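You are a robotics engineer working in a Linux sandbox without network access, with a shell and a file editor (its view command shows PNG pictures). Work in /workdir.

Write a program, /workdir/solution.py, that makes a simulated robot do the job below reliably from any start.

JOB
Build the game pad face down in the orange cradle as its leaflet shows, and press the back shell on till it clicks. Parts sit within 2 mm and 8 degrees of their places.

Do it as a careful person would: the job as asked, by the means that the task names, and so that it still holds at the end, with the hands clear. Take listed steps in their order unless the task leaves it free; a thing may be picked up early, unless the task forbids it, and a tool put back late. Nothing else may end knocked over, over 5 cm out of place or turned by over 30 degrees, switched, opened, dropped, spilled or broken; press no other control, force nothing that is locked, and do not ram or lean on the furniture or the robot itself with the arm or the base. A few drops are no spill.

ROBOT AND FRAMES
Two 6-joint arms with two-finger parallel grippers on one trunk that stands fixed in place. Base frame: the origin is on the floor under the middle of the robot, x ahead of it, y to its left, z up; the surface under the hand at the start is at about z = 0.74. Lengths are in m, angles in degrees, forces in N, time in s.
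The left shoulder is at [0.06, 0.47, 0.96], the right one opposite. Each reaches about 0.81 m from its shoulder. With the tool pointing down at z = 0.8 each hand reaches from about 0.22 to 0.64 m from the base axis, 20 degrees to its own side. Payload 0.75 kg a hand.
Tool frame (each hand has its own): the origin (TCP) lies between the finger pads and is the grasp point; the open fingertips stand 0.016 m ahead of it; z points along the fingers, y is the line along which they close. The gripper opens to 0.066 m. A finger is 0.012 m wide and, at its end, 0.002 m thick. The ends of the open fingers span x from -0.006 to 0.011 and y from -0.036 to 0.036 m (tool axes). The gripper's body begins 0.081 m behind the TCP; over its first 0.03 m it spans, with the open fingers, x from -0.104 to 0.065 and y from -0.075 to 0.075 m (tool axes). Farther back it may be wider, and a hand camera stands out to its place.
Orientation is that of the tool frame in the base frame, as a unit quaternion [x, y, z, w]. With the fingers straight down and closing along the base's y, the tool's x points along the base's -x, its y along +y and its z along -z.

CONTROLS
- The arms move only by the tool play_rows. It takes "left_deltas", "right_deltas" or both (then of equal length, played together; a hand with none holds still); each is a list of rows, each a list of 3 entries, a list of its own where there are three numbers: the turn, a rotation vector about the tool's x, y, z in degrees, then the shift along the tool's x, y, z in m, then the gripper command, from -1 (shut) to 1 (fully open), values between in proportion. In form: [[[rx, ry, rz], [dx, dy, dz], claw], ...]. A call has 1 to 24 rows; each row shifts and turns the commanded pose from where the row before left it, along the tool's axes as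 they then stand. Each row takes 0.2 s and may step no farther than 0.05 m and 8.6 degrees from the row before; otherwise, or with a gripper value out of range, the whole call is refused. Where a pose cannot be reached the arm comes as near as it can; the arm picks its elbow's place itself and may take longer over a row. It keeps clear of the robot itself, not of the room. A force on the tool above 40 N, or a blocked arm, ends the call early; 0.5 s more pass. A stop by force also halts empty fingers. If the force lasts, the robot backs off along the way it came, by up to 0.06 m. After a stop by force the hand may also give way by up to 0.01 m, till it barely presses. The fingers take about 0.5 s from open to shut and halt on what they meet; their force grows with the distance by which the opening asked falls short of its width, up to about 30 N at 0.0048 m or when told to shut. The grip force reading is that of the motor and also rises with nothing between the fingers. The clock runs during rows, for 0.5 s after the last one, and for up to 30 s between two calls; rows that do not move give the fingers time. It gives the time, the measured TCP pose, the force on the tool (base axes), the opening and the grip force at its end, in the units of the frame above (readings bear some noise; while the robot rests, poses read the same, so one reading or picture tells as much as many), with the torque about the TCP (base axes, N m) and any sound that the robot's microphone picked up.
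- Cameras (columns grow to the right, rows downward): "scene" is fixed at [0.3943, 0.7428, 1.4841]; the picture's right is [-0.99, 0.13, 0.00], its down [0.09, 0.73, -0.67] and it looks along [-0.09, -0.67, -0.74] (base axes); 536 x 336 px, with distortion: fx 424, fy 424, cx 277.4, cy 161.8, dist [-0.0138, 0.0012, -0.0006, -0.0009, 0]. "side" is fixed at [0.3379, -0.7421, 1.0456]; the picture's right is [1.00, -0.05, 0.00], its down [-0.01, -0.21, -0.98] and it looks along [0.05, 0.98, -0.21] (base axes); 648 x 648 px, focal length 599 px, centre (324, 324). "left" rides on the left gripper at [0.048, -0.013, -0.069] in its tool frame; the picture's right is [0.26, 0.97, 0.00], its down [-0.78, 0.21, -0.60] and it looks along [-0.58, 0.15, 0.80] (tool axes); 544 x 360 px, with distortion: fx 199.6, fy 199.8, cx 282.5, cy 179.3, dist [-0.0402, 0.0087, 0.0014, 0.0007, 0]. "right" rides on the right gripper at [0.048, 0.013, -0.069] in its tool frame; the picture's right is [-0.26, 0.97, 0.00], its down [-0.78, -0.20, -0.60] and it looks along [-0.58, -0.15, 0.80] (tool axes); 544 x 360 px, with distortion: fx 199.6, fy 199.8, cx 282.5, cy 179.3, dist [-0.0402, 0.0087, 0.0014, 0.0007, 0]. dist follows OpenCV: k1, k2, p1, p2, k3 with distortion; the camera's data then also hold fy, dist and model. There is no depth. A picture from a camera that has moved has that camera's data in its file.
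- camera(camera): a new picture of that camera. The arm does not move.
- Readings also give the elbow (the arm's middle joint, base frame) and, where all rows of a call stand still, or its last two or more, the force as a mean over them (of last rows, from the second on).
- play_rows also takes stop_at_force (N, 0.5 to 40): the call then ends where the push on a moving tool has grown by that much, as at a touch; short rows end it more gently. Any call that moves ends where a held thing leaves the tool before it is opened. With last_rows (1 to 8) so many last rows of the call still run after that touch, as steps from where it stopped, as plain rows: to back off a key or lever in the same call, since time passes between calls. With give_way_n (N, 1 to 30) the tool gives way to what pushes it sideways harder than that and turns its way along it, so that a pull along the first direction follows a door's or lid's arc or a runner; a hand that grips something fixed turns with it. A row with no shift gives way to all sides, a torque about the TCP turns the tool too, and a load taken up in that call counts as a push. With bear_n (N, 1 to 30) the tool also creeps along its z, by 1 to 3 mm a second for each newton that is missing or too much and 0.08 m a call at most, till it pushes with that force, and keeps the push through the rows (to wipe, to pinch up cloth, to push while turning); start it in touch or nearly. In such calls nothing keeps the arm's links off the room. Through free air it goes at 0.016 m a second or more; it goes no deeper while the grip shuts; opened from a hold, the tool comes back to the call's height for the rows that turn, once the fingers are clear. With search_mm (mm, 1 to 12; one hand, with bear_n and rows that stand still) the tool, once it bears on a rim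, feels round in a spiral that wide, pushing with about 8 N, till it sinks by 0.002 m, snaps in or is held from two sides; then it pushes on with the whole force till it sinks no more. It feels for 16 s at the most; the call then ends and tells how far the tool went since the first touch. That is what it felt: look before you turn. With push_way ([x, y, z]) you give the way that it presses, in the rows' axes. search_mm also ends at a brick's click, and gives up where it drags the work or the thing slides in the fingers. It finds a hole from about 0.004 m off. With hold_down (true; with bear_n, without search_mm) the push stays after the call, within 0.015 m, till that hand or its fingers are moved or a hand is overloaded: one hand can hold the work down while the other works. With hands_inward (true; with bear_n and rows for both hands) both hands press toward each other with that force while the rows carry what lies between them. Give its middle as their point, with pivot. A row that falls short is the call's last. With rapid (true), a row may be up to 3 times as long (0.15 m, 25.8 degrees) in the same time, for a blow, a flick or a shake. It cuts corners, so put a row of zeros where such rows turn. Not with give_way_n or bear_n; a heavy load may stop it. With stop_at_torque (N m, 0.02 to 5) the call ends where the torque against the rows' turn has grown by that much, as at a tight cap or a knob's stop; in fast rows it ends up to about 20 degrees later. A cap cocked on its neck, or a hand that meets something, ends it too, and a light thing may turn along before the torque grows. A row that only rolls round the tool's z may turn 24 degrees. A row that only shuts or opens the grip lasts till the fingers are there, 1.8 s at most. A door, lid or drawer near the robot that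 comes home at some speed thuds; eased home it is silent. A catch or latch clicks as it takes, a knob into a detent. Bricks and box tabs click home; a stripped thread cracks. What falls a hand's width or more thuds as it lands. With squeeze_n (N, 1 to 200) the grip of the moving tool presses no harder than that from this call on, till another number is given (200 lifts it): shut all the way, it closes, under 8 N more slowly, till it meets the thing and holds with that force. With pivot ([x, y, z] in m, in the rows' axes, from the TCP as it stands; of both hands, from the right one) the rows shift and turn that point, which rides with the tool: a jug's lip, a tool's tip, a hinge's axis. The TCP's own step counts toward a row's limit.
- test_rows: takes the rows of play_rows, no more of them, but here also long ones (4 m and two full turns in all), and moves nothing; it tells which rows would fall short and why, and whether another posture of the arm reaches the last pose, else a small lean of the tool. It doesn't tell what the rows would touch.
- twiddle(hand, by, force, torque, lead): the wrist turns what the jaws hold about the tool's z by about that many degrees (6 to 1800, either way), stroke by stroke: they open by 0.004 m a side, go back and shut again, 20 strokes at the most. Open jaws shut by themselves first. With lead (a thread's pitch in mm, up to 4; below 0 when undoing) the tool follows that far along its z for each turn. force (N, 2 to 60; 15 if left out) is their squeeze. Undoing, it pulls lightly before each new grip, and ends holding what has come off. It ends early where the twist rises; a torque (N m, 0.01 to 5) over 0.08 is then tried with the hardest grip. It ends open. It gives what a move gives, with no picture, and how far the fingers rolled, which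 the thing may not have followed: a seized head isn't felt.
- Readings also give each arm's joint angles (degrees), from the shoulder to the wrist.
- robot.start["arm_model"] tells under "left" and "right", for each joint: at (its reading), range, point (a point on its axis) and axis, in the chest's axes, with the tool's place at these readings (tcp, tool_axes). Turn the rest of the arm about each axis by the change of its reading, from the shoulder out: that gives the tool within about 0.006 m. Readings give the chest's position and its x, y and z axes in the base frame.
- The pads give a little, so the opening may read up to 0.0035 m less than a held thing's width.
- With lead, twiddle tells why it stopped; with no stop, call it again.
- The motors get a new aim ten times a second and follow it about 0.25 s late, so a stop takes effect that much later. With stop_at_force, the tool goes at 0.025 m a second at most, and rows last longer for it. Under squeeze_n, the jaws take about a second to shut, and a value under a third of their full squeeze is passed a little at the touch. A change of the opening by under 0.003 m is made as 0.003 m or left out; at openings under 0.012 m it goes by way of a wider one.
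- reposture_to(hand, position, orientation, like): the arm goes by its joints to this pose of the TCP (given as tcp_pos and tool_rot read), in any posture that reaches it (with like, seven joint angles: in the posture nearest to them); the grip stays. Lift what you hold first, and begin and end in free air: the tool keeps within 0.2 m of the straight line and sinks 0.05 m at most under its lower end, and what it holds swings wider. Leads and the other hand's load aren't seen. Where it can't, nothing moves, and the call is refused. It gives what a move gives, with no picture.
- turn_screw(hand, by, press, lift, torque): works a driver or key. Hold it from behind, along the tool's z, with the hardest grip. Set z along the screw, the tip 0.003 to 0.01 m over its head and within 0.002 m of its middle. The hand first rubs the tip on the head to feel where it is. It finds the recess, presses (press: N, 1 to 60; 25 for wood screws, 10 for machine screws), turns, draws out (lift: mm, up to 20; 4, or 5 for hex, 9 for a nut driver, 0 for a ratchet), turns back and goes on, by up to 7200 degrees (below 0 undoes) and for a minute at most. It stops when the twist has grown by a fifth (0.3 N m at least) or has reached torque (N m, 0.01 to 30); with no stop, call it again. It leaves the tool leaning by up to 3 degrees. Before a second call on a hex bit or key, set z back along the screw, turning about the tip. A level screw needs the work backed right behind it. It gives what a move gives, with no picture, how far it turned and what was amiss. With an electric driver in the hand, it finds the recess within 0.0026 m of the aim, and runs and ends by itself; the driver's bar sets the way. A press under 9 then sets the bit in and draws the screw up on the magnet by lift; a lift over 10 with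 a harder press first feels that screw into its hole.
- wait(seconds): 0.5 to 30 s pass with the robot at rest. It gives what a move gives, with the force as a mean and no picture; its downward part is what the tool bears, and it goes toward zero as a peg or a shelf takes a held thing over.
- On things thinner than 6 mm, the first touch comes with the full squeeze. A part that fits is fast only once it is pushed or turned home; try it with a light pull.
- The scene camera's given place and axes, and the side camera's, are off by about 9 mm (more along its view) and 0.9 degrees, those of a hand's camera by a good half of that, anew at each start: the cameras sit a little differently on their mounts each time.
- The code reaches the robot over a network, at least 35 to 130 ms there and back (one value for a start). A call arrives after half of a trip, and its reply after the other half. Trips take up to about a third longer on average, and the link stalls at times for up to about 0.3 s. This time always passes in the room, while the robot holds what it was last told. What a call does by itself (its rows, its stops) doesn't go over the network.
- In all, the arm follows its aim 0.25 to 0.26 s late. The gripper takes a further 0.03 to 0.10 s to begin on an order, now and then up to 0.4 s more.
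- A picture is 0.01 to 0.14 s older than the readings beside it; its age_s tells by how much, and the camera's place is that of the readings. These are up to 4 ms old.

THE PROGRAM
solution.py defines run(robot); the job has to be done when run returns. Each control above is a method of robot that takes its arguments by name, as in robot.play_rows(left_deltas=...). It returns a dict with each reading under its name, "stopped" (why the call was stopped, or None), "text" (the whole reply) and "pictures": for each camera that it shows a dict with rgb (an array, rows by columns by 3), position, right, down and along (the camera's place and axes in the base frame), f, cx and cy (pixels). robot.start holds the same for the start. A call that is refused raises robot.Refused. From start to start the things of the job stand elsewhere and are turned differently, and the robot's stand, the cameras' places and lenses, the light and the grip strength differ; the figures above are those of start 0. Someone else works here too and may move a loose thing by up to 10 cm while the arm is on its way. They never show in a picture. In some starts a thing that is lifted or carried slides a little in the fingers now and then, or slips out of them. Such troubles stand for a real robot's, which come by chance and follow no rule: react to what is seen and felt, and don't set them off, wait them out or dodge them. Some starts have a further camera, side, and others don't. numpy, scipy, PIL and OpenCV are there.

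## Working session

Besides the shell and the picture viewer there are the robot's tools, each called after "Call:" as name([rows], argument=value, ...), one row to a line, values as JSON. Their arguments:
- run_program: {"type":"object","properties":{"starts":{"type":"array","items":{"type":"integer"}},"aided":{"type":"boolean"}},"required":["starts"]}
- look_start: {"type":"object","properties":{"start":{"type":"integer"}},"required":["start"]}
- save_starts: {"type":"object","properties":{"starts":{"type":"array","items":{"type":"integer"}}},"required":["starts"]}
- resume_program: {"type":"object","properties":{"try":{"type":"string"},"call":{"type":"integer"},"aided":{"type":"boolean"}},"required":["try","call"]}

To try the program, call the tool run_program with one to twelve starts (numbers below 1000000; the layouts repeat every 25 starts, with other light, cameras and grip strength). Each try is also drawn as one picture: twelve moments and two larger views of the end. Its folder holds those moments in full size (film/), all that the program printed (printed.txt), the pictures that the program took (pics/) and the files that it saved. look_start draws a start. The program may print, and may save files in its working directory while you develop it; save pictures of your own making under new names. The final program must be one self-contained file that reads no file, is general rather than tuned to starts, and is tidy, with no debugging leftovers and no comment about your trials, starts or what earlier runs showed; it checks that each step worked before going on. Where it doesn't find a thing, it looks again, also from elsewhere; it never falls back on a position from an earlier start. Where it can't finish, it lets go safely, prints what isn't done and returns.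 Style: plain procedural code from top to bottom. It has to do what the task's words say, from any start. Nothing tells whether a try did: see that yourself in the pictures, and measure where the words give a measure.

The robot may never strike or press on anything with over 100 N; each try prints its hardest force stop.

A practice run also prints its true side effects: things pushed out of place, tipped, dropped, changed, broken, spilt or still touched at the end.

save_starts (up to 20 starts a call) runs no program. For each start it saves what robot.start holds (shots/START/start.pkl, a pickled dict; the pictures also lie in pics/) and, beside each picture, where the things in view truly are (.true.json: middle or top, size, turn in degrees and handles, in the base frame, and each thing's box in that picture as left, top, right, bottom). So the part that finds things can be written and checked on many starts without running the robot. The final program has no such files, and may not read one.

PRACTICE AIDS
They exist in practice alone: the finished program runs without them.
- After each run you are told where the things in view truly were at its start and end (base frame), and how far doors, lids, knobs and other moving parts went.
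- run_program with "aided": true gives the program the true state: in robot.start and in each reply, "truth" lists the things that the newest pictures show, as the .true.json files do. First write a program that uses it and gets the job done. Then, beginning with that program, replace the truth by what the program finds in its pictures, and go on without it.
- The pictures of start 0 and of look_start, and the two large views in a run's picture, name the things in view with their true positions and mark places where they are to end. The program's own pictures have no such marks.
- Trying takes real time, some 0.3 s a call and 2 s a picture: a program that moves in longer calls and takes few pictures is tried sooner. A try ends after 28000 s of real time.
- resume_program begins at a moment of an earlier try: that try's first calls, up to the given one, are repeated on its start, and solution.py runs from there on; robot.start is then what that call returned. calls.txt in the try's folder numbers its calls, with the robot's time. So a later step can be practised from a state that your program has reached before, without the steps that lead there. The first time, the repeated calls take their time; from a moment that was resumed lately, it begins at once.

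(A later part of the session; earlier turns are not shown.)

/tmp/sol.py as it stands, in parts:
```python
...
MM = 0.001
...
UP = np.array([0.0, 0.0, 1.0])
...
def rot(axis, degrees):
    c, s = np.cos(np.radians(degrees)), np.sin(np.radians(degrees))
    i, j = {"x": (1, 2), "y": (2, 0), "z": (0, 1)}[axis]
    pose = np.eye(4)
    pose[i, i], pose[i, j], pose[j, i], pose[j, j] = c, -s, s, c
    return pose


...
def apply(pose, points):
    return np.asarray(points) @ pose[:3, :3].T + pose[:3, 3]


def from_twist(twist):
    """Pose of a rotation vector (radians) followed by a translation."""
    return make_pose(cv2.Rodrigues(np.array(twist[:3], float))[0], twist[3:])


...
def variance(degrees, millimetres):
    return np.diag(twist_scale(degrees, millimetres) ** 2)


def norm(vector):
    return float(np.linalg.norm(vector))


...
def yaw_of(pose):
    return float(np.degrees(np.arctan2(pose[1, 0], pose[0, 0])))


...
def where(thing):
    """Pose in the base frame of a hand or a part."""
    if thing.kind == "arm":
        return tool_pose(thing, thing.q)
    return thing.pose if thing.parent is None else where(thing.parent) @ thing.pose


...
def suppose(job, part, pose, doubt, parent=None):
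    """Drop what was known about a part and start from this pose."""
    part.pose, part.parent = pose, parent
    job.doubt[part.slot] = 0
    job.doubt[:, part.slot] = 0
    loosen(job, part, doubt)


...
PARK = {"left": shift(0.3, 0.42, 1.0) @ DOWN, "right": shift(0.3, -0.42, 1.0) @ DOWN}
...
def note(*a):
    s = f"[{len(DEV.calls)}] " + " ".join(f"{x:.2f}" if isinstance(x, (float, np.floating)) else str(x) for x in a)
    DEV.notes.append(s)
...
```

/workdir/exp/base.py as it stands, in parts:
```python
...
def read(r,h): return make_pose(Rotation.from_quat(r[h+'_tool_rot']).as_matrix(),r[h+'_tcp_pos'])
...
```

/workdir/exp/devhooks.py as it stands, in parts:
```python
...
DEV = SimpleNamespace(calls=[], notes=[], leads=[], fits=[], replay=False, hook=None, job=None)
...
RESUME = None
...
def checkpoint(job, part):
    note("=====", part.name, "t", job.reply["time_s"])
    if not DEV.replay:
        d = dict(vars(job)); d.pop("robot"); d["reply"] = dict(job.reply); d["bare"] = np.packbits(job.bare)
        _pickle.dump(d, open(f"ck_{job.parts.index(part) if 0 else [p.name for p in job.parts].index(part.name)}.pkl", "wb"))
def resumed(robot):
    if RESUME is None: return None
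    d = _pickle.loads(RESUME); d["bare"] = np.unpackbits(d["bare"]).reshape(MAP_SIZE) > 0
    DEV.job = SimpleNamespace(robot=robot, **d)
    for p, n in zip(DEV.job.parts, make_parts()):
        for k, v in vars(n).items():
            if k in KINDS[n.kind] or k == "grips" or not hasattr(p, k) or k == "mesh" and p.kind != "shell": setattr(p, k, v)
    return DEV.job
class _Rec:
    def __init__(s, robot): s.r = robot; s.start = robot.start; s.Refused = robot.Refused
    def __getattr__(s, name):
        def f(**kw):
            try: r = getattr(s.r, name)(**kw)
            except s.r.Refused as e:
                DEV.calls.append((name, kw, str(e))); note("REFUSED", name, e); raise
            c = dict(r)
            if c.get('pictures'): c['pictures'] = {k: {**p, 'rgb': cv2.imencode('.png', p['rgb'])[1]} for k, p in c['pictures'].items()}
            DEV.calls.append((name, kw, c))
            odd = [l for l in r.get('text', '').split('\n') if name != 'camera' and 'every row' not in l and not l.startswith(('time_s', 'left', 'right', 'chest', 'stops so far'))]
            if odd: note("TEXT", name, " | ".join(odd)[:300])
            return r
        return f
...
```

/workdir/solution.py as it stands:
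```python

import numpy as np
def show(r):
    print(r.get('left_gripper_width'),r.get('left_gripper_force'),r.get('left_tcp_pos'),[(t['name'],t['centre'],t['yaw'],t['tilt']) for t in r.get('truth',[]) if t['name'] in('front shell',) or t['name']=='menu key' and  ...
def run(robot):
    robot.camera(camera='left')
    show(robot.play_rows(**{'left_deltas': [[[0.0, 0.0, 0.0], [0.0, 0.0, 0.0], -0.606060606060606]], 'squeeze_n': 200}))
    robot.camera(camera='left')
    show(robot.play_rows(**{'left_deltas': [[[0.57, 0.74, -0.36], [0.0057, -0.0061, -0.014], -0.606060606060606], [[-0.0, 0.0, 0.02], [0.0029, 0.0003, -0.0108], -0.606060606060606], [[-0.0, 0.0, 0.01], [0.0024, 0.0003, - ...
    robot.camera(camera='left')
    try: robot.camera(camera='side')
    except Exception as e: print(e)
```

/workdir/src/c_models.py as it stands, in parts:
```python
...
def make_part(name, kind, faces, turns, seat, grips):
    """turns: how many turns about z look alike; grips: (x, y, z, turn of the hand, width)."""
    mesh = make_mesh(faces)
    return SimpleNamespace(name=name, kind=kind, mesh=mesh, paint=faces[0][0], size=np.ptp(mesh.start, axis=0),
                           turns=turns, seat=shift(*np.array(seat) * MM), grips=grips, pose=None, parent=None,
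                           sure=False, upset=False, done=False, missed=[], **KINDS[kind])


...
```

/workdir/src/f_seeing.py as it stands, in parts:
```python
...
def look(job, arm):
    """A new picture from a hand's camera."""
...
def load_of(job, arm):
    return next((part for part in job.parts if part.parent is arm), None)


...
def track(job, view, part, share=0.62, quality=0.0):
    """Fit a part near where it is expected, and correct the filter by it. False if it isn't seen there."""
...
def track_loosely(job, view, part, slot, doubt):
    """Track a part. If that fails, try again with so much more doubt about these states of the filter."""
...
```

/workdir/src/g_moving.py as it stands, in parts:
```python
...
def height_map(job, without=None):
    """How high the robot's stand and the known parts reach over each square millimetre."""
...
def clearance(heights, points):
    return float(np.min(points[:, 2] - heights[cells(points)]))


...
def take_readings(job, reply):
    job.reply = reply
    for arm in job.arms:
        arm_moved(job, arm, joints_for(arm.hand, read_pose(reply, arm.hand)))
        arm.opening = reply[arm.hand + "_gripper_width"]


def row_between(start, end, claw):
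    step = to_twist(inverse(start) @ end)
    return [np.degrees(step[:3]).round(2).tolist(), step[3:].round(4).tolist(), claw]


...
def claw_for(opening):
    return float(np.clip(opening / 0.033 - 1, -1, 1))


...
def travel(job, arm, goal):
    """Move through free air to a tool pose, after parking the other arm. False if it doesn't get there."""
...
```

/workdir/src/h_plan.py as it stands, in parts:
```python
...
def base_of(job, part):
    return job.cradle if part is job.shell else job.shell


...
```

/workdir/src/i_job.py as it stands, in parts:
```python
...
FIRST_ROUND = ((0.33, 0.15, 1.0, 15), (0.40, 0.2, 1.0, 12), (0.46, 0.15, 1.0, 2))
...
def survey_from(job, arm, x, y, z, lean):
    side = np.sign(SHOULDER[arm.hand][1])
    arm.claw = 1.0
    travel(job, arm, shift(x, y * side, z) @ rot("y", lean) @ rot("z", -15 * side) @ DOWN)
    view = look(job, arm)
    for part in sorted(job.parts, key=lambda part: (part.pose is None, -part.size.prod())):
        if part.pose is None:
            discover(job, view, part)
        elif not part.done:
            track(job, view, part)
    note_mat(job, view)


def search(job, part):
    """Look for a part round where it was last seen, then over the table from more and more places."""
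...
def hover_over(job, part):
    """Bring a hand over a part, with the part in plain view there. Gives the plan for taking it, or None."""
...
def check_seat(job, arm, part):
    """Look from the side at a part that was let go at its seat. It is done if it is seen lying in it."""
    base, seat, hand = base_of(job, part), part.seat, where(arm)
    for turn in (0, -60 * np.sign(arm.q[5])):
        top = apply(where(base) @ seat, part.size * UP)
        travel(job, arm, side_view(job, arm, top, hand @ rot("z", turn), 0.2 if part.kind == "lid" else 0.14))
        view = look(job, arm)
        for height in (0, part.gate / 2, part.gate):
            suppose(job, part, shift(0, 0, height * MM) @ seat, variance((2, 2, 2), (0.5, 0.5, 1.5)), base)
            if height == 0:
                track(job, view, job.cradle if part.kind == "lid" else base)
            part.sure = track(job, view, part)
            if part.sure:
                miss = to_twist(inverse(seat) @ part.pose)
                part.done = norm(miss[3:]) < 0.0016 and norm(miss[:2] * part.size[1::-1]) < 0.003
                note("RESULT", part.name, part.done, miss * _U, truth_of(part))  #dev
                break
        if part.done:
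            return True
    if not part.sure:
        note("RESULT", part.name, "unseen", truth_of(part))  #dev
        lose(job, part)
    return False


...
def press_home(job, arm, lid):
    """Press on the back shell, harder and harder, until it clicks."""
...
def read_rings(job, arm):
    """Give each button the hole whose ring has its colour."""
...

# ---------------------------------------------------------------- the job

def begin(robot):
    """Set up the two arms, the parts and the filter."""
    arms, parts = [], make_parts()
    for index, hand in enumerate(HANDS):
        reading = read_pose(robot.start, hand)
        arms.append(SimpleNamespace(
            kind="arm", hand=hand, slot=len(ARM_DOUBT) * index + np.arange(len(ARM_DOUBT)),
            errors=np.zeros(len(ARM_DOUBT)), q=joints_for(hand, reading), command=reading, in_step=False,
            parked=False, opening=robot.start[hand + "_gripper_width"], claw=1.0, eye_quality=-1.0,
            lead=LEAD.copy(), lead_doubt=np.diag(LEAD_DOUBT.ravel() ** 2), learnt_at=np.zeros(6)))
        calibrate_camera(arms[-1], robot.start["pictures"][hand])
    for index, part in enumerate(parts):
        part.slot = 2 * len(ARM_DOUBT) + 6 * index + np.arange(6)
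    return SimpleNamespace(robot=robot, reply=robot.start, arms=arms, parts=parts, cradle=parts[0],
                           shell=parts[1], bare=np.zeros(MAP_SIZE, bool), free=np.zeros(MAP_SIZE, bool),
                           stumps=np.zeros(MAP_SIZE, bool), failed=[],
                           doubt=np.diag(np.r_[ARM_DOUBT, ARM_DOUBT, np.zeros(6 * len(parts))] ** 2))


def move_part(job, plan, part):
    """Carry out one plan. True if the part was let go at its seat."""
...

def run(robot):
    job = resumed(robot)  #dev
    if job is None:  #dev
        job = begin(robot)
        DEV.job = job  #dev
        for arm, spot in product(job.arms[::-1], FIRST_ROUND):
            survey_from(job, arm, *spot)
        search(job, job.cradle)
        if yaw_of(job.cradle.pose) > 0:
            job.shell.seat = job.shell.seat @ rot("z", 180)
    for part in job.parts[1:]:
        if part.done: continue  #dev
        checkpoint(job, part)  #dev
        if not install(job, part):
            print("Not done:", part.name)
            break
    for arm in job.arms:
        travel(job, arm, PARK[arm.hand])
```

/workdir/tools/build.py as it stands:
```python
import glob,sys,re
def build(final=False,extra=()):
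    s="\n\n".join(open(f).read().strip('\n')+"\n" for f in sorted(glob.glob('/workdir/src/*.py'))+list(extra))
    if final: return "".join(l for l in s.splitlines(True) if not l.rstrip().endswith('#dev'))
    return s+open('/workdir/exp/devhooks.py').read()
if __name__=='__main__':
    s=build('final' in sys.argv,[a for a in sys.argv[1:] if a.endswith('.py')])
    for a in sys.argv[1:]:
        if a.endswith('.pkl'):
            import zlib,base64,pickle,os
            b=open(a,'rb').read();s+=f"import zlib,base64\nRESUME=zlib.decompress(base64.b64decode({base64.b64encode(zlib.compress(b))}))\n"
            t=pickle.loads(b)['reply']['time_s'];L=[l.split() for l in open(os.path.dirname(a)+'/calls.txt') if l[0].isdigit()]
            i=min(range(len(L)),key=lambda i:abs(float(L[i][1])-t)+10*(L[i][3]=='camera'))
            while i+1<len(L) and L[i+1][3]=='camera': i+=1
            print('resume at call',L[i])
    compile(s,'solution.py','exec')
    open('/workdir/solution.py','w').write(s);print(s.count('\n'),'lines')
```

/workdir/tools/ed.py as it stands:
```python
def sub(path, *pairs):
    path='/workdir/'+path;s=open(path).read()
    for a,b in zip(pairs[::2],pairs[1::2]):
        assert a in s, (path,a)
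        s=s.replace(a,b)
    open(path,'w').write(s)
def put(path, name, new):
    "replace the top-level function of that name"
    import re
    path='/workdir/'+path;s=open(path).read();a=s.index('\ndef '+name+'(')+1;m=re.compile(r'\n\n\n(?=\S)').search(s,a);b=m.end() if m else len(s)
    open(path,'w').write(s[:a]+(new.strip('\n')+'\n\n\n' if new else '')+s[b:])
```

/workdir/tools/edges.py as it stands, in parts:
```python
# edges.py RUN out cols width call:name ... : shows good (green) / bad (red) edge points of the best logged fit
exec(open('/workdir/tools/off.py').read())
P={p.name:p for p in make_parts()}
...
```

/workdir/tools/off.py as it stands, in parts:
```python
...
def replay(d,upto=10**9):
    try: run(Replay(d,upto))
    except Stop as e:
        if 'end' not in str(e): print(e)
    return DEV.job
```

```bash
cd /workdir && cat > /tmp/e.py <<'E'
exec(open('/workdir/tools/ed.py').read())
sub('src/i_job.py','''    view = look(job, arm)
    track_loosely(job, view, base_of(job, part), arm.slot[-6:], variance(0.7, 2.5))
''','''    view, base = look(job, arm), base_of(job, part)
    base.sure = track_loosely(job, view, base, arm.slot[-6:], variance(0.7, 2.5))
''',
'''                track(job, view, job.cradle if part.kind == "lid" else base)
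''','''                base.sure = track(job, view, job.cradle if part.kind == "lid" else base)
''',
'''    base, seat, hand = base_of(job, part), part.seat, where(arm)
    for turn''','''    base, seat, hand, part.done = base_of(job, part), part.seat, where(arm), False
    for turn''',
'failed=[],','failed=[], riders=[],')
put('src/i_job.py','install','''def check_shell(job, arm, latest):
    """Look whether the front shell still lies in the cradle. If not, what was put in it is no longer certain."""
    riders = [part for part in job.parts if part.parent is job.shell or part is latest and part.pose is None]
    if not check_seat(job, arm, job.shell):
        job.riders = riders
        for part in riders:
            part.done = False
            suppose(job, part, None, 0)


def check_riders(job, arm):
    """The front shell is back in the cradle: look at the uppermost of the parts that were in it."""
    for part in job.riders:
        part.done = True
        suppose(job, part, part.seat, variance(1, 0.5), job.shell)
    while job.riders:
        part = job.riders.pop()
        if clearance(height_map(job, part), apply(where(part), [part.size * UP])) > -MM:
            check_seat(job, arm, part)


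def advance(job, part):
    """One try at bringing a part into its seat, or to a spot from which it can get there."""
    plan = hover_over(job, part)
    if plan is None:
        return
    if not (move_part(job, plan, part) and check_seat(job, plan.arm, part)):
        if plan.spot is None and part.kind in ("key", "pad") and not job.shell.sure:
            check_shell(job, plan.arm, part)
        return
    job.failed.clear()
    if part.kind == "lid":
        part.done = press_home(job, plan.arm, part)
    elif job.riders:
        check_riders(job, plan.arm)
    elif part is job.shell:
        read_rings(job, plan.arm)


def look_round(job):
    """Get a first view of the table with both hands. False if the cradle can't be found."""
    for arm, spot in product(job.arms[::-1], FIRST_ROUND):
        survey_from(job, arm, *spot)
    if not search(job, job.cradle):
        return False
    if yaw_of(job.cradle.pose) > 0:
        job.shell.seat = job.shell.seat @ rot("z", 180)
    return True


def still_to_do(job):
    return [part for part in job.parts if part is not job.cradle and not part.done]


def assemble(job):
    """Fit the parts in the leaflet's order, until all are in or one can't be found or fitted."""
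    while still_to_do(job):
        part = still_to_do(job)[0]
        if not part.tries: checkpoint(job, part)  #dev
        part.tries += 1
        if part.tries > MOST_TRIES or not search(job, part):
            return
        advance(job, part)
''')
put('src/i_job.py','run','''def run(robot):
    job = begin(robot)
    if look_round(job):
        assemble(job)
    for arm in job.arms:
        if not arm.parked:
            travel(job, arm, PARK[arm.hand])
    if still_to_do(job):
        print("The game pad is not finished. Not fitted:", ", ".join(part.name for part in still_to_do(job)))
    else:
        print("The game pad is built and its back shell has clicked home.")
''')
sub('src/i_job.py','''# ---------------------------------------------------------------- the job
''','''# ---------------------------------------------------------------- the job

MOST_TRIES = 14

''')
sub('src/c_models.py','done=False, missed=[]','done=False, tries=0, missed=[]')
sub('exp/devhooks.py','''class _Rec:''','''_begin, _look_round = begin, look_round
def begin(robot):
    DEV.job = resumed(robot) or _begin(robot)
    return DEV.job
def look_round(job):
    return RESUME is not None or _look_round(job)
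class _Rec:''',
'''    return DEV.job
_begin''','''        if not hasattr(p.mesh, "light"): p.mesh.light = 1.0
    if not hasattr(DEV.job, "riders"): DEV.job.riders = []
    return DEV.job
_begin''')
E
python /tmp/e.py; export OMP_NUM_THREADS=1 OPENBLAS_NUM_THREADS=1; cat > tools/mkck.py <<'E'
# mkck.py RUN_startS call : replay and save the job as a checkpoint
import sys
exec(open('/workdir/tools/off.py').read())
job=replay(sys.argv[1],int(sys.argv[2]))
print("\n".join(n[:150] for n in DEV.notes[-8:]))
d = dict(vars(job)); d.pop("robot"); d["reply"] = dict(job.reply); d["bare"] = np.packbits(job.bare)
pickle.dump(d,open(f'/workdir/runs/{sys.argv[1]}/ck_c{sys.argv[2]}.pkl','wb'))
E
cat > /tmp/t2.py <<'E'
import sys
exec(open('/workdir/tools/off.py').read())
job=replay(sys.argv[1])
print(len(DEV.calls));print("\n".join(n[:150] for n in DEV.notes if 'RESULT' in n or 'SLIP' in n or 'MOVED' in n))
E
(python /tmp/t2.py 021_start116 > /tmp/a.txt 2>&1 &  python /tmp/t2.py 021_start100 > /tmp/b.txt 2>&1; wait); cat /tmp/a.txt /tmp/b.txt
```

```text
diverged at 97: camera vs play_rows
96
[52] RESULT front shell True [ 0.11 -0.01  0.06  0.25 -0.3  -0.01] TRUE [513, -115, 763] y-90 t0
[79] RESULT first menu key True [ 0.25 -0.05  0.04 -0.05 -0.18  0.09] TRUE [502, -105, 755] y-90 t0
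[81] MOVED second menu key TRUE [546, -294, 747] y106 t0
diverged at 134: camera vs play_rows
133
[38] RESULT front shell True [ 0.15  0.23 -0.07 -0.44 -0.19  0.57] TRUE [463, 36, 763] y-90 t0
[70] RESULT first menu key True [ 0.22  0.01  0.02  0.02 -0.12  0.36] TRUE [451, 45, 755] y90 t0
[95] RESULT second menu key True [ 0.37 -0.11  0.04  0.08 -0.2   0.36] TRUE [452, 26, 755] y-90 t0
[111] SLIPPED? TRUE [462, -8, 773] y-90 t1
[121] RESULT direction key True [-0.42 -0.24 -1.17 -0.24  0.16  0.04] TRUE [463, -10, 755] y-90 t0
```

```bash
cd /workdir && grep -l "left the tool" runs/*/notes.txt; grep -n -B8 -A8 "left the tool" runs/020_start119/notes.txt | tr -s ' ' | cut -c1-260 | head -40
```

```text
runs/016_start7/notes.txt
runs/020_start119/notes.txt
446-[286] track direction contact pad s0.86 q0.62 n598 t0.01 d0.10 [ 0.03 -0.12 -0.13 0.21 0.03 -0.08]
447-[287] nudge [ 0.07 1.21 0.09 0.01 -1.48 0.15] miss [ 1.01 0.27 -0.19]
448-[288] nudge [ 0.03 0.29 0.1 -0.41 -0.36 0.09] miss [0.35 0.31 0.57]
449-[288] tips over table 0.74 part 1.70 0.39
450-[289] closed 36.70 of 38.00 force 8.20 [-2.1, 3.4, 10.4]
451-[290] nudge [ 0. -1.52 0. -0.02 1.52 0.02] miss [ 0.51 -0.16 0.26]
452-[291] track front shell none
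453-[291] track direction contact pad s0.78 q0.48 n552 t0.01 d0.09 [ 0.43 0.05 0.02 -0.05 0.31 0.28]
454:[292] TEXT play_rows stopped in row 15 (left hand): the held thing left the tool; the commanded pose is now the measured one
455:[292] STOP stopped in row 15 (left hand): the held thing left the tool; the commanded pose is now the measured one
456-[295] LOST direction contact pad TRUE [384, 47, 742] y-6 t0
457-[298] track cradle s0.93 q0.66 n140 t0.01 d0.48 [ 0.11 -0.21 -0.22 -0.23 -0.09 0.62]
458-[298] track back shell none
459-[298] track circuit board s0.92 q0.50 n300 t0.00 d0.49 [ 0.58 -0.07 0.32 -0.38 0.95 -0.01]
460-[298] track button contact pad s0.94 q0.70 n149 t0.01 d0.35 [ 0.12 -0.63 -0.45 0.03 0.17 0.59]
461-[298] recognise direction contact pad s0.92 q0.72 n158 t0.02 d0.36 [-0.3 0.21 0.31 -2.1 1.94 -4.77]
462-[298] recognise direction contact pad s0.92 q0.71 n153 t0.02 d0.37 [ -0.36 -14.58 0.37 0.9 2.31 -6.14]
463-[298] recognise direction contact pad s0.93 q0.71 n159 t0.02 d0.37 [-15.41 0.24 0.14 -2.06 -1.03 -5.26]
```

```bash
cd /workdir && cat > exp/drops.py <<'E'
_play, _travel = play, travel
_D = SimpleNamespace(dropped=set(), inside=False, rng=None)
def travel(job, arm, goal):
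    _D.inside = True
    try: return _travel(job, arm, goal)
    finally: _D.inside = False
def play(job, arm, poses, **options):
    load = load_of(job, arm)
    if _D.rng is None: _D.rng = np.random.default_rng(int(job.robot.start["pictures"]["left"]["rgb"].sum()))
    if _D.inside and load and len(poses) > 5 and load.name not in _D.dropped:
        _D.dropped.add(load.name)
        if _D.rng.random() < 0.55:
            k = int(_D.rng.integers(2, len(poses) - 2))
            rows = []
            for i, pose in enumerate(poses[:k + 2]):
                rows.append(row_between(arm.command, pose, arm.claw if i < k else claw_for(arm.opening + 0.008)))
                n = np.linalg.norm(rows[-1][0]); rows[-1][0] = (np.array(rows[-1][0]) * min(1, 8.5 / (n + 1e-9))).tolist()
                arm.command = arm.command @ from_twist(np.r_[np.radians(rows[-1][0]), rows[-1][1]])
            for first in range(0, len(rows), 24):
                take_readings(job, job.robot.play_rows(**{arm.hand + "_deltas": rows[first:first + 24]}))
            note("FORCED DROP", load.name, where(load)[:3, 3] * 1e3)
            arm.in_step = False
            _play(job, arm, [arm.command])
            raise Dropped
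    return _play(job, arm, poses, **options)
def assemble(job):
    while still_to_do(job):
        part = still_to_do(job)[0]
        if not part.tries: checkpoint(job, part)
        part.tries += 1
        if part.tries > 8 or not search(job, part):
            note("GAVE UP", part.name); print("gave up", part.name)
            if part is job.shell: return
            part.done = True
            continue
        advance(job, part)
E
python tools/build.py exp/drops.py; cp -r src exp/src023
```

```text
1973 lines
```

Call:
run_program(starts=[100,102,103,104,116,117,121,147], aided=true)

```text
start 100: the program ran to its end; ended at 259 s after 110 calls; force stops 0; side effects: none; picture: runs/023_start100/film.png
truly, at the start (base frame, m): front shell middle [0.373, 0.131, 0.752], turned -89.0 degrees; direction key middle [0.48, 0.376, 0.747], turned 54.0 degrees; pad button middle [0.243, 0.045, 0.747], turned 41.0 degrees; pad button middle [0.535, 0.14, 0.747], turned -109.0 degrees; pad button middle [0.576, -0.074, 0.747], turned 21.0 degrees; pad button middle [0.291, -0.179, 0.747], turned 47.0 degrees; menu key middle [0.542, -0.031, 0.747], turned 83.0 degrees; menu key middle [0.336, 0.267, 0.747], turned 60.0 degrees; direction contact pad middle [0.382, 0.313, 0.742], turned -91.0 degrees; button contact pad middle [0.254, 0.179, 0.748], turned -77.0 degrees; menu contact pad middle [0.304, 0.068, 0.742], turned -69.0 degrees; pad circuit board middle [0.275, -0.066, 0.753], turned -83.0 degrees; back shell middle [0.375, -0.085, 0.748], turned -76.0 degrees; clock oscillator middle [0.415, -0.275, 0.751], turned -90.0 degrees; program chip middle [0.47, -0.275, 0.749], turned -90.0 degrees; relay middle [0.415, -0.34, 0.758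], turned -90.0 degrees
truly, at the end (base frame, m): front shell middle [0.368, 0.073, 0.761], turned -67.0 degrees; direction key middle [0.48, 0.376, 0.747], turned 54.0 degrees; pad button middle [0.243, 0.045, 0.747], turned 41.0 degrees; pad button middle [0.535, 0.14, 0.747], turned -109.0 degrees; pad button middle [0.576, -0.074, 0.747], turned 21.0 degrees; pad button middle [0.291, -0.179, 0.747], turned 47.0 degrees; menu key middle [0.542, -0.031, 0.747], turned 83.0 degrees; menu key middle [0.336, 0.267, 0.747], turned 60.0 degrees; direction contact pad middle [0.382, 0.313, 0.742], turned -91.0 degrees; button contact pad middle [0.254, 0.179, 0.748], turned -77.0 degrees; menu contact pad middle [0.304, 0.068, 0.742], turned -69.0 degrees; pad circuit board middle [0.275, -0.066, 0.753], turned -83.0 degrees; back shell middle [0.375, -0.085, 0.748], turned -76.0 degrees; memory module middle [0.36, -0.435, 0.757], turned -90.0 degrees; memory module middle [0.415, -0.435, 0.757], turned -90.0 degrees; relay middle [0.415, -0.34, 0.758], turned -90.0 degrees
gave up front shell
The game pad is not finished. Not fitted: front shell, first menu key, second menu key, direction key, orange button, teal button, white button, purple button, menu contact pad, direction contact pad, button contact pad, circuit board, back shell

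start 102: the program ran to its end; ended at 918 s after 594 calls; force stops 0; side effects: none; picture: runs/023_start102/film.png
truly, at the start (base frame, m): front shell middle [0.391, 0.059, 0.752], turned -91.0 degrees; direction key middle [0.294, 0.199, 0.747], turned 86.0 degrees; pad button middle [0.283, -0.276, 0.747], turned -124.0 degrees; pad button middle [0.571, -0.028, 0.747], turned 9.0 degrees; pad button middle [0.332, 0.135, 0.747], turned -47.0 degrees; pad button middle [0.547, 0.04, 0.747], turned 56.0 degrees; menu key middle [0.496, 0.182, 0.747], turned -68.0 degrees; menu key middle [0.367, 0.17, 0.747], turned 17.0 degrees; direction contact pad middle [0.278, 0.1, 0.75], turned -80.0 degrees; button contact pad middle [0.261, 0.032, 0.75], turned -102.0 degrees; menu contact pad middle [0.323, 0.041, 0.742], turned -94.0 degrees; pad circuit board middle [0.278, -0.161, 0.753], turned -95.0 degrees; back shell middle [0.362, -0.204, 0.748], turned -85.0 degrees; pink cloth middle [0.466, 0.383, 0.759], its own corners [[0.438, 0.344, 0.741], [0.393, 0.415, 0.76], [0.396, 0.357, 0.757], [0.597, 0.319, 0.757]], 23% lying open; clock oscillator middle [0.415, -0.375, 0.751], turned -90.0 degrees; program chip middle [0.47, -0.375, 0.749], turned -90.0 degrees
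truly, at the end (base frame, m): front shell middle [0.463, -0.065, 0.763], turned -90.0 degrees; direction key middle [0.463, -0.11, 0.755], turned 90.0 degrees; pad button middle [0.472, -0.01, 0.755], turned -77.0 degrees; pad button middle [0.514, -0.019, 0.747], turned 59.0 degrees; pad button middle [0.452, -0.011, 0.755], turned -147.0 degrees; pad button middle [0.452, -0.03, 0.755], turned 91.0 degrees; menu key middle [0.452, -0.075, 0.755], turned -90.0 degrees; menu key middle [0.452, -0.056, 0.755], turned 90.0 degrees; direction contact pad middle [0.463, -0.11, 0.765], turned 90.0 degrees; button contact pad middle [0.463, -0.02, 0.765], turned 90.0 degrees; menu contact pad middle [0.458, -0.065, 0.765], turned -91.0 degrees; pad circuit board middle [0.463, -0.065, 0.772], turned -90.0 degrees; back shell middle [0.463, -0.065, 0.774], turned 90.0 degrees; relay middle [0.415, -0.44, 0.758], turned -90.0 degrees; memory module middle [0.36, -0.535, 0.757], turned -90.0 degrees; clock oscillator middle [0.415, -0.375, 0.751], turned -90.0 degrees
The game pad is built and its back shell has clicked home.

start 103: the program ran to its end; ended at 380 s after 154 calls; force stops 0; side effects: none; picture: runs/023_start103/film.png
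truly, at the start (base frame, m): front shell middle [0.437, 0.163, 0.752], turned -103.0 degrees; direction key middle [0.592, -0.025, 0.747], turned 121.0 degrees; pad button middle [0.28, 0.04, 0.747], turned 29.0 degrees; pad button middle [0.445, -0.175, 0.747], turned -163.0 degrees; pad button middle [0.612, 0.033, 0.747], turned 21.0 degrees; pad button middle [0.59, 0.114, 0.747], turned -19.0 degrees; menu key middle [0.563, -0.112, 0.747], turned 34.0 degrees; menu key middle [0.536, 0.183, 0.747], turned -168.0 degrees; direction contact pad middle [0.301, 0.25, 0.742], turned -77.0 degrees; button contact pad middle [0.335, 0.178, 0.748], turned -105.0 degrees; menu contact pad middle [0.336, 0.071, 0.748], turned -96.0 degrees; pad circuit board middle [0.311, -0.062, 0.753], turned -88.0 degrees; back shell middle [0.401, -0.061, 0.748], turned -84.0 degrees; clock oscillator middle [0.465, -0.275, 0.751], turned -90.0 degrees; program chip middle [0.52, -0.275, 0.749], turned -90.0 degrees; relay middle [0.465, -0.34, 0.758], turned -90.0 degrees
truly, at the end (base frame, m): front shell middle [0.45, 0.082, 0.767], turned -95.0 degrees; direction key middle [0.592, -0.025, 0.747], turned 121.0 degrees; pad button middle [0.28, 0.04, 0.747], turned 29.0 degrees; pad button middle [0.445, -0.175, 0.747], turned -163.0 degrees; pad button middle [0.612, 0.033, 0.747], turned 21.0 degrees; pad button middle [0.59, 0.114, 0.747], turned -19.0 degrees; menu key middle [0.563, -0.112, 0.747], turned 34.0 degrees; menu key middle [0.536, 0.183, 0.747], turned -168.0 degrees; direction contact pad middle [0.301, 0.25, 0.742], turned -77.0 degrees; button contact pad middle [0.335, 0.178, 0.748], turned -105.0 degrees; menu contact pad middle [0.336, 0.071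, 0.748], turned -96.0 degrees; pad circuit board middle [0.311, -0.062, 0.753], turned -88.0 degrees; back shell middle [0.401, -0.065, 0.748], turned -86.0 degrees; memory module middle [0.41, -0.435, 0.757], turned -90.0 degrees; memory module middle [0.465, -0.435, 0.757], turned -90.0 degrees; relay middle [0.465, -0.34, 0.758], turned -90.0 degrees
gave up front shell
The game pad is not finished. Not fitted: front shell, first menu key, second menu key, direction key, orange button, teal button, white button, purple button, menu contact pad, direction contact pad, button contact pad, circuit board, back shell

start 104: the program ran to its end; ended at 1249 s after 648 calls; force stops 0; side effects: none; picture: runs/023_start104/film.png
truly, at the start (base frame, m): front shell middle [0.443, 0.17, 0.752], turned -94.0 degrees; direction key middle [0.614, -0.145, 0.747], turned 80.0 degrees; pad button middle [0.557, -0.231, 0.747], turned -65.0 degrees; pad button middle [0.605, -0.05, 0.747], turned 147.0 degrees; pad button middle [0.39, -0.282, 0.747], turned -73.0 degrees; pad button middle [0.541, 0.094, 0.747], turned -74.0 degrees; menu key middle [0.279, 0.11, 0.747], turned -136.0 degrees; menu key middle [0.628, 0.13, 0.747], turned 43.0 degrees; direction contact pad middle [0.356, 0.125, 0.746], turned -73.0 degrees; button contact pad middle [0.326, 0.035, 0.75], turned -71.0 degrees; menu contact pad middle [0.418, -0.013, 0.742], turned -66.0 degrees; pad circuit board middle [0.305, -0.166, 0.753], turned -97.0 degrees; back shell middle [0.42, -0.14, 0.748], turned -79.0 degrees; pink cloth middle [0.516, 0.383, 0.759], its own corners [[0.488, 0.344, 0.741], [0.443, 0.415, 0.76], [0.446, 0.357, 0.757], [0.647, 0.319, 0.757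]], 23% lying open
truly, at the end (base frame, m): front shell middle [0.513, -0.065, 0.763], turned -90.0 degrees; direction key middle [0.654, -0.109, 0.754], turned 68.0 degrees; pad button middle [0.522, -0.011, 0.755], turned 50.0 degrees; pad button middle [0.61, -0.053, 0.747], turned 93.0 degrees; pad button middle [0.503, -0.011, 0.755], turned -53.0 degrees; pad button middle [0.502, -0.03, 0.755], turned -42.0 degrees; menu key middle [0.501, -0.056, 0.755], turned -90.0 degrees; menu key middle [0.501, -0.075, 0.755], turned 90.0 degrees; direction contact pad middle [0.512, -0.11, 0.765], turned -90.0 degrees; button contact pad middle [0.513, -0.02, 0.765], turned -90.0 degrees; menu contact pad middle [0.508, -0.065, 0.765], turned -91.0 degrees; pad circuit board middle [0.512, -0.065, 0.772], turned -90.0 degrees; back shell middle [0.513, -0.065, 0.774], turned -90.0 degrees; memory module middle [0.41, -0.535, 0.757], turned -90.0 degrees; relay middle [0.465, -0.44, 0.758], turned -90.0 degrees; clock oscillator middle [0.465, -0.375, 0.751], turned -90.0 degrees
gave up direction key
gave up teal button
The game pad is built and its back shell has clicked home.

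start 116: the program ran to its end; ended at 2107 s after 1273 calls; force stops 0; side effects: none; picture: runs/023_start116/film.png
truly, at the start (base frame, m): front shell middle [0.417, 0.173, 0.752], turned 143.0 degrees; direction key middle [0.617, -0.079, 0.747], turned -121.0 degrees; pad button middle [0.591, -0.246, 0.747], turned 166.0 degrees; pad button middle [0.619, -0.162, 0.747], turned -44.0 degrees; pad button middle [0.284, -0.094, 0.747], turned -12.0 degrees; pad button middle [0.446, -0.3, 0.747], turned -87.0 degrees; menu key middle [0.427, -0.075, 0.747], turned -25.0 degrees; menu key middle [0.515, -0.243, 0.747], turned 105.0 degrees; direction contact pad middle [0.411, 0.026, 0.742], turned -101.0 degrees; button contact pad middle [0.331, -0.026, 0.75], turned -95.0 degrees; menu contact pad middle [0.323, -0.095, 0.75], turned -90.0 degrees; pad circuit board middle [0.317, -0.265, 0.753], turned -88.0 degrees; back shell middle [0.393, -0.209, 0.748], turned -90.0 degrees; pink cloth middle [0.516, 0.333, 0.759], its own corners [[0.488, 0.294, 0.741], [0.443, 0.365, 0.76], [0.446, 0.307, 0.757], [0.647, 0.269, 0.757]], 23% lying open; clock oscillator middle [0.465, -0.425, 0.751], turned -90.0 degrees
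truly, at the end (base frame, m): front shell middle [0.511, -0.115, 0.767], turned -91.0 degrees; direction key middle [0.529, -0.263, 0.747], turned 10.0 degrees; pad button middle [0.523, -0.061, 0.757], turned -91.0 degrees; pad button middle [0.522, -0.081, 0.758], turned -132.0 degrees; pad button middle [0.504, -0.061, 0.765], turned -9.0 degrees; pad button middle [0.501, -0.082, 0.766], turned -39.0 degrees; menu key middle [0.5, -0.106, 0.759], turned -91.0 degrees; menu key middle [0.527, -0.173, 0.752], turned 84.0 degrees; direction contact pad middle [0.58, -0.263, 0.742], turned -68.0 degrees; button contact pad middle [0.331, -0.026, 0.75], turned -95.0 degrees; menu contact pad middle [0.458, -0.109, 0.742], turned -91.0 degrees; pad circuit board middle [0.317, -0.265, 0.753], turned -88.0 degrees; back shell middle [0.391, -0.212, 0.748], turned -89.0 degrees; contact cleaner can middle [0.333, 0.565, 0.792], turned -90.0 degrees; clock oscillator middle [0.465, -0.425, 0.751], turned -90.0 degrees; relay middle [0.465, -0.49, 0.758], turned -90.0 degrees
gave up second menu key
gave up direction key
gave up menu contact pad
gave up front shell
The game pad is not finished. Not fitted: front shell, first menu key, orange button, teal button, white button, purple button, direction contact pad, button contact pad, circuit board, back shell

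start 117: the program ran to its end; ended at 196 s after 91 calls; force stops 0; side effects: none; picture: runs/023_start117/film.png
truly, at the start (base frame, m): front shell middle [0.345, 0.008, 0.752], turned 88.0 degrees; direction key middle [0.415, 0.051, 0.747], turned -64.0 degrees; pad button middle [0.554, 0.041, 0.747], turned 30.0 degrees; pad button middle [0.555, 0.004, 0.747], turned 176.0 degrees; pad button middle [0.261, -0.288, 0.747], turned 32.0 degrees; pad button middle [0.57, -0.041, 0.747], turned -125.0 degrees; menu key middle [0.47, 0.153, 0.747], turned 139.0 degrees; menu key middle [0.414, -0.083, 0.747], turned -144.0 degrees; direction contact pad middle [0.363, 0.147, 0.742], turned -88.0 degrees; button contact pad middle [0.271, 0.01, 0.749], turned -90.0 degrees; menu contact pad middle [0.35, -0.128, 0.742], turned -106.0 degrees; pad circuit board middle [0.26, -0.181, 0.753], turned -89.0 degrees; back shell middle [0.406, -0.232, 0.748], turned -150.0 degrees; pink cloth middle [0.466, 0.383, 0.759], its own corners [[0.438, 0.344, 0.741], [0.393, 0.415, 0.76], [0.396, 0.357, 0.757], [0.597, 0.319, 0.757]], 23% lying open; clock oscillator middle [0.415, -0.375, 0.751], turned -90.0 degrees; program chip middle [0.47, -0.375, 0.749], turned -90.0 degrees
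truly, at the end (base frame, m): front shell middle [0.398, -0.055, 0.762], turned -59.0 degrees; direction key middle [0.415, 0.051, 0.747], turned -64.0 degrees; pad button middle [0.554, 0.041, 0.747], turned 30.0 degrees; pad button middle [0.555, 0.004, 0.747], turned 176.0 degrees; pad button middle [0.261, -0.288, 0.747], turned 32.0 degrees; pad button middle [0.57, -0.041, 0.747], turned -125.0 degrees; menu key middle [0.47, 0.153, 0.747], turned 139.0 degrees; menu key middle [0.411, -0.088, 0.747], turned -149.0 degrees; direction contact pad middle [0.363, 0.147, 0.742], turned -88.0 degrees; button contact pad middle [0.271, 0.01, 0.749], turned -90.0 degrees; menu contact pad middle [0.35, -0.128, 0.742], turned -106.0 degrees; pad circuit board middle [0.26, -0.181, 0.753], turned -89.0 degrees; back shell middle [0.406, -0.232, 0.748], turned -150.0 degrees; relay middle [0.415, -0.44, 0.758], turned -90.0 degrees; memory module middle [0.36, -0.535, 0.757], turned -90.0 degrees; clock oscillator middle [0.415, -0.375, 0.751], turned -90.0 degrees
gave up front shell
The game pad is not finished. Not fitted: front shell, first menu key, second menu key, direction key, orange button, teal button, white button, purple button, menu contact pad, direction contact pad, button contact pad, circuit board, back shell

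start 121: the program ran to its end; ended at 2144 s after 1253 calls; force stops 0; side effects: none; picture: runs/023_start121/film.png
truly, at the start (base frame, m): front shell middle [0.486, 0.17, 0.752], turned -78.0 degrees; direction key middle [0.428, 0.013, 0.747], turned -172.0 degrees; pad button middle [0.602, -0.042, 0.747], turned -136.0 degrees; pad button middle [0.277, -0.065, 0.747], turned 64.0 degrees; pad button middle [0.633, -0.091, 0.747], turned 153.0 degrees; pad button middle [0.277, -0.147, 0.747], turned -44.0 degrees; menu key middle [0.407, -0.048, 0.747], turned -76.0 degrees; menu key middle [0.622, -0.128, 0.747], turned -49.0 degrees; direction contact pad middle [0.36, 0.152, 0.742], turned -68.0 degrees; button contact pad middle [0.33, 0.034, 0.75], turned -127.0 degrees; menu contact pad middle [0.332, -0.044, 0.75], turned -106.0 degrees; pad circuit board middle [0.323, -0.18, 0.753], turned -90.0 degrees; back shell middle [0.423, -0.174, 0.748], turned -68.0 degrees; clock oscillator middle [0.465, -0.375, 0.751], turned -90.0 degrees; program chip middle [0.52, -0.375, 0.749], turned -90.0 degrees; relay middle [0.465, -0.44, 0.758], turned -90.0 degrees
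truly, at the end (base frame, m): front shell middle [0.576, -0.014, 0.754], turned -73.0 degrees; direction key middle [0.59, -0.057, 0.752], turned 17.0 degrees; pad button middle [0.546, 0.042, 0.747], turned -118.0 degrees; pad button middle [0.571, 0.028, 0.747], turned -40.0 degrees; pad button middle [0.556, -0.015, 0.755], turned -112.0 degrees; pad button middle [0.429, 0.01, 0.747], turned 176.0 degrees; menu key middle [0.587, -0.02, 0.749], turned -73.0 degrees; menu key middle [0.583, -0.001, 0.75], turned -74.0 degrees; direction contact pad middle [0.579, -0.062, 0.743], turned 114.0 degrees; button contact pad middle [0.513, -0.028, 0.747], turned -102.0 degrees; menu contact pad middle [0.567, -0.016, 0.744], turned -81.0 degrees; pad circuit board middle [0.323, -0.18, 0.753], turned -90.0 degrees; back shell middle [0.408, -0.209, 0.748], turned -69.0 degrees; memory module middle [0.41, -0.535, 0.757], turned -90.0 degrees; relay middle [0.465, -0.44, 0.758], turned -90.0 degrees; contact cleaner can middle [0.333, 0.615, 0.792], turned -90.0 degrees
gave up purple button
gave up front shell
The game pad is not finished. Not fitted: front shell, first menu key, second menu key, direction key, orange button, teal button, white button, menu contact pad, direction contact pad, button contact pad, circuit board, back shell

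start 147: the program ran to its end; ended at 2076 s after 1214 calls; force stops 0; side effects: none; picture: runs/023_start147/film.png
truly, at the start (base frame, m): front shell middle [0.371, -0.034, 0.752], turned -98.0 degrees; direction key middle [0.464, 0.058, 0.747], turned -103.0 degrees; pad button middle [0.468, -0.273, 0.747], turned -151.0 degrees; pad button middle [0.228, -0.323, 0.747], turned -176.0 degrees; pad button middle [0.535, -0.094, 0.747], turned 85.0 degrees; pad button middle [0.532, -0.322, 0.747], turned -76.0 degrees; menu key middle [0.418, 0.137, 0.747], turned -118.0 degrees; menu key middle [0.461, 0.176, 0.747], turned -10.0 degrees; direction contact pad middle [0.326, 0.108, 0.742], turned -61.0 degrees; button contact pad middle [0.287, -0.002, 0.748], turned -81.0 degrees; menu contact pad middle [0.25, -0.092, 0.746], turned -100.0 degrees; pad circuit board middle [0.248, -0.216, 0.751], turned -85.0 degrees; back shell middle [0.346, -0.247, 0.748], turned -87.0 degrees; clock oscillator middle [0.415, -0.425, 0.751], turned -90.0 degrees; program chip middle [0.47, -0.425, 0.749], turned -90.0 degrees; relay middle [0.415, -0.49, 0.758], turned -90.0 degrees
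truly, at the end (base frame, m): front shell middle [0.463, -0.115, 0.763], turned -90.0 degrees; direction key middle [0.463, -0.16, 0.755], turned -180.0 degrees; pad button middle [0.473, -0.06, 0.755], turned -132.0 degrees; pad button middle [0.473, -0.08, 0.755], turned 123.0 degrees; pad button middle [0.478, -0.047, 0.765], turned -135.0 degrees; pad button middle [0.453, -0.08, 0.755], turned -95.0 degrees; menu key middle [0.452, -0.105, 0.755], turned 90.0 degrees; menu key middle [0.452, -0.125, 0.755], turned -90.0 degrees; direction contact pad middle [0.463, -0.16, 0.765], turned -90.0 degrees; button contact pad middle [0.464, -0.08, 0.769], turned 89.0 degrees; menu contact pad middle [0.458, -0.115, 0.765], turned -90.0 degrees; pad circuit board middle [0.563, -0.169, 0.745], turned -89.0 degrees; back shell middle [0.463, -0.115, 0.774], turned -90.0 degrees; contact cleaner can middle [0.283, 0.565, 0.792], turned -90.0 degrees; clock oscillator middle [0.415, -0.425, 0.751], turned -90.0 degrees; relay middle [0.415, -0.49, 0.758], turned -90.0 degrees
gave up white button
gave up button contact pad
gave up circuit board
The game pad is built and its back shell has clicked home.
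```

```bash
cd /workdir && cat > tools/dropsum.py <<'E'
import re,glob,sys
for f in sorted(glob.glob(f'/workdir/runs/{sys.argv[1]}_*/notes.txt')):
    L=open(f).read().split('\n');cur=None;out=[]
    for l in L:
        m=re.match(r'\[(\d+)\] (.*)',l)
        if not m: continue
        c,t=m[1],m[2]
        if t.startswith('====='): cur=None
        if t.startswith('FORCED'):
            cur=[f"{c} {t[12:].split('[')[0]}"];out.append(cur)
        elif cur is not None:
            if t.startswith('LOST'): cur.append(t[t.find('TRUE'):] if 'TRUE' in t else '')
            elif t.startswith('plan'):
                s='p'+re.search(r'tilt (\d+)',t)[1]+'/'+str(int(float(re.search(r'cost ([\d.]+)',t)[1])))
                if not cur[-1].startswith('p'): cur.append(s)
                else: cur[-1]=s
            elif t.startswith('MOVED'): cur.append('M')
            elif t.startswith('FAILED'): cur.append('F'+c)
            elif t.startswith('closed'): cur.append('c')
            elif t.startswith('put down'): cur.append('D')
            elif t.startswith('at gate'): cur.append('g')
            elif t.startswith('RESULT'): cur.append(('shell' if 'front shell' in t else '')+('OK' if 'True' in t else 'no'))
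            elif t.startswith(('GAVE','WEDGED','STILL','STOP')): cur.append(t[:7]+c)
    for o in out: print(f.split('/')[3][4:],' '.join(o)[:260])
E
python tools/dropsum.py 023
```

```text
start100 25 front shell  TRUE [368, 73, 761] y-67 t6 p0/0 M p0/0 M p0/0 M GAVE UP109
start102 26 front shell  TRUE [392, 37, 752] y-91 t0 p0/0 c g shellOK
start102 193 orange button  TRUE [337, -197, 764] y-41 t81 shellOK p82/3 c g OK
start102 240 teal button  TRUE [473, -10, 755] y-80 t0 OK
start102 260 white button  TRUE [473, -10, 755] y-80 t0 shellOK p180/32 c STOP No285 D p99/15 M p0/0 c g g g OK
start102 388 menu contact pad  TRUE [356, 17, 742] y-92 t0 p0/0 c g OK
start102 438 direction contact pad  TRUE [415, -85, 757] y45 t31 shellOK p32/1 c g OK
start102 528 circuit board  TRUE [344, -120, 762] y-92 t0 p0/0 c g OK
start103 26 front shell  TRUE [450, 86, 767] y-97 t14 p15/2 M p15/2 M p15/2 M p15/2 M p15/2 M p15/2 M p15/2 M GAVE UP153
start104 26 front shell  TRUE [442, 155, 752] y-102 t0 p0/5 c D p0/1 c g shellOK
start104 159 direction key  TRUE [654, -109, 754] y68 t78 p0/6 M p0/7 M p0/6 M GAVE UP245
start104 258 orange button  TRUE [527, -55, 761] y-155 t80 no p82/7 F278 p82/10 F288 p82/20 c g OK
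start104 334 teal button  TRUE [523, -10, 755] y28 t0 p80/19 M p80/19 M p80/19 M p80/20 M p80/20 M p80/19 M p80/19 M GAVE UP367
start104 470 direction contact pad  TRUE [375, 84, 742] y-19 t0 p0/1 c g OK
start104 515 button contact pad  TRUE [460, -12, 752] y-98 t23 no p23/3 c g OK
start104 561 circuit board  TRUE [321, -161, 753] y-100 t0 p0/0 c g OK
start104 604 back shell  TRUE [449, -86, 766] y132 t22 p21/1 c g no OK
start116 76 first menu key  TRUE [515, -243, 747] y105 t0 no p80/3 c g OK
start116 127 second menu key  TRUE [502, -106, 755] y-91 t0 no p3/0 F145 p80/30 M p79/36 M p81/36 M p13/28 F183 p15/21 F196 p14/30 F206 GAVE UP207
start116 223 direction key  TRUE [596, -165, 747] y-144 t0 shellOK p0/0 c g g g g D p0/0 c g g g g D shellOK p0/0 c g g g g D p0/1 c g g g g D p0/1 c g g g g D p0/2 c g g g g D p0/2 c g g g g D GAVE UP694
start116 759 white button  TRUE [523, -60, 755] y-143 t0 shellOK p6/0 M p80/4 c g OK
start116 818 purple button  TRUE [504, -225, 747] y-130 t180 p180/57 c F843 p180/47 M p180/45 c D p80/5 c g OK
start116 911 menu contact pad  TRUE [479, -109, 758] y-90 t70 no p68/5 M p64/5 M p65/6 M GAVE UP934
start116 947 direction contact pad  TRUE [433, -14, 742] y-98 t0 shellOK p1/1 c g g g g D shellno p0/0 F1037 p5/1 F1046 p5/1 c g g g g D p7/1 c g g g g D p8/2 c g g shellno shellno p3/0 c g g g g D GAVE UP1272
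start117 30 front shell  TRUE [398, -55, 762] y-59 t7 p7/0 M p7/0 M GAVE UP90
start121 27 front shell  TRUE [460, 137, 752] y-110 t0 p0/4 c g shellOK
start121 73 first menu key  TRUE [613, -125, 747] y-53 t0 shellOK p0/1 c g OK
start121 169 orange button  TRUE [592, -61, 747] y63 t80 shellOK p80/18 c D p80/6 c g OK
start121 238 teal button  TRUE [449, -78, 747] y97 t180 shellOK p180/33 c D p80/9 c D p0/0 c g OK
start121 322 white button  TRUE [507, -28, 765] y-25 t105 OK
start121 342 purple button  TRUE [441, -124, 748] y-78 t0 shellOK p0/24 c g g g g D p80/5 c g g g g D p0/0 c g g g g D p80/4 c g g g g D p0/1 c g g g g D p0/1 c g g g g D p0/2 M GAVE UP769
start121 781 menu contact pad  TRUE [446, -57, 742] y-95 t0 p0/0 c g OK
start121 828 direction contact pad  TRUE [380, 18, 742] y-176 t0 p0/1 c g OK
start147 56 first menu key  TRUE [351, 24, 744] y13 t80 p80/5 c g OK
start147 150 direction key  TRUE [453, -94, 771] y96 t164 shellOK p58/1 c g g g g D p180/31 c D p80/5 c D p0/0 c g OK
start147 304 orange button  TRUE [482, -257, 747] y160 t81 p80/5 c D p0/0 c g OK
start147 415 white button  TRUE [473, -60, 755] y-119 t0 no p97/37 M p67/16 M p1/2 M p92/43 M p80/15 M p80/6 M p98/39 F470 p92/17 M p92/16 M GAVE UP483
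start147 495 purple button  TRUE [473, -80, 755] y119 t0 no p1/0 c g OK
start147 545 menu contact pad  TRUE [286, -99, 749] y-104 t23 shellOK p23/0 c g OK
start147 591 direction contact pad  TRUE [406, -39, 751] y-81 t21 p21/0 c g OK
start147 639 button contact pad  TRUE [296, -8, 748] y-86 t15 p15/0 c g g g no no p10/1 c g D p0/0 c g no p16/4 c TRUE [463, -79, 769] y90 t4 p4/2 F799 shellOK p4/5 c F814 p4/5 F824 GAVE UP825
start147 836 circuit board  TRUE [399, -139, 753] y-93 t23 p23/0 c g g g g D p1/0 c g g g g D p0/0 F994 p1/1 c g g no no p2/0 c g g no p3/0 c g g g g D p1/1 F1164 GAVE UP1165
start147 1176 back shell  TRUE [366, -231, 748] y-91 t0 p0/0 c g OK
```

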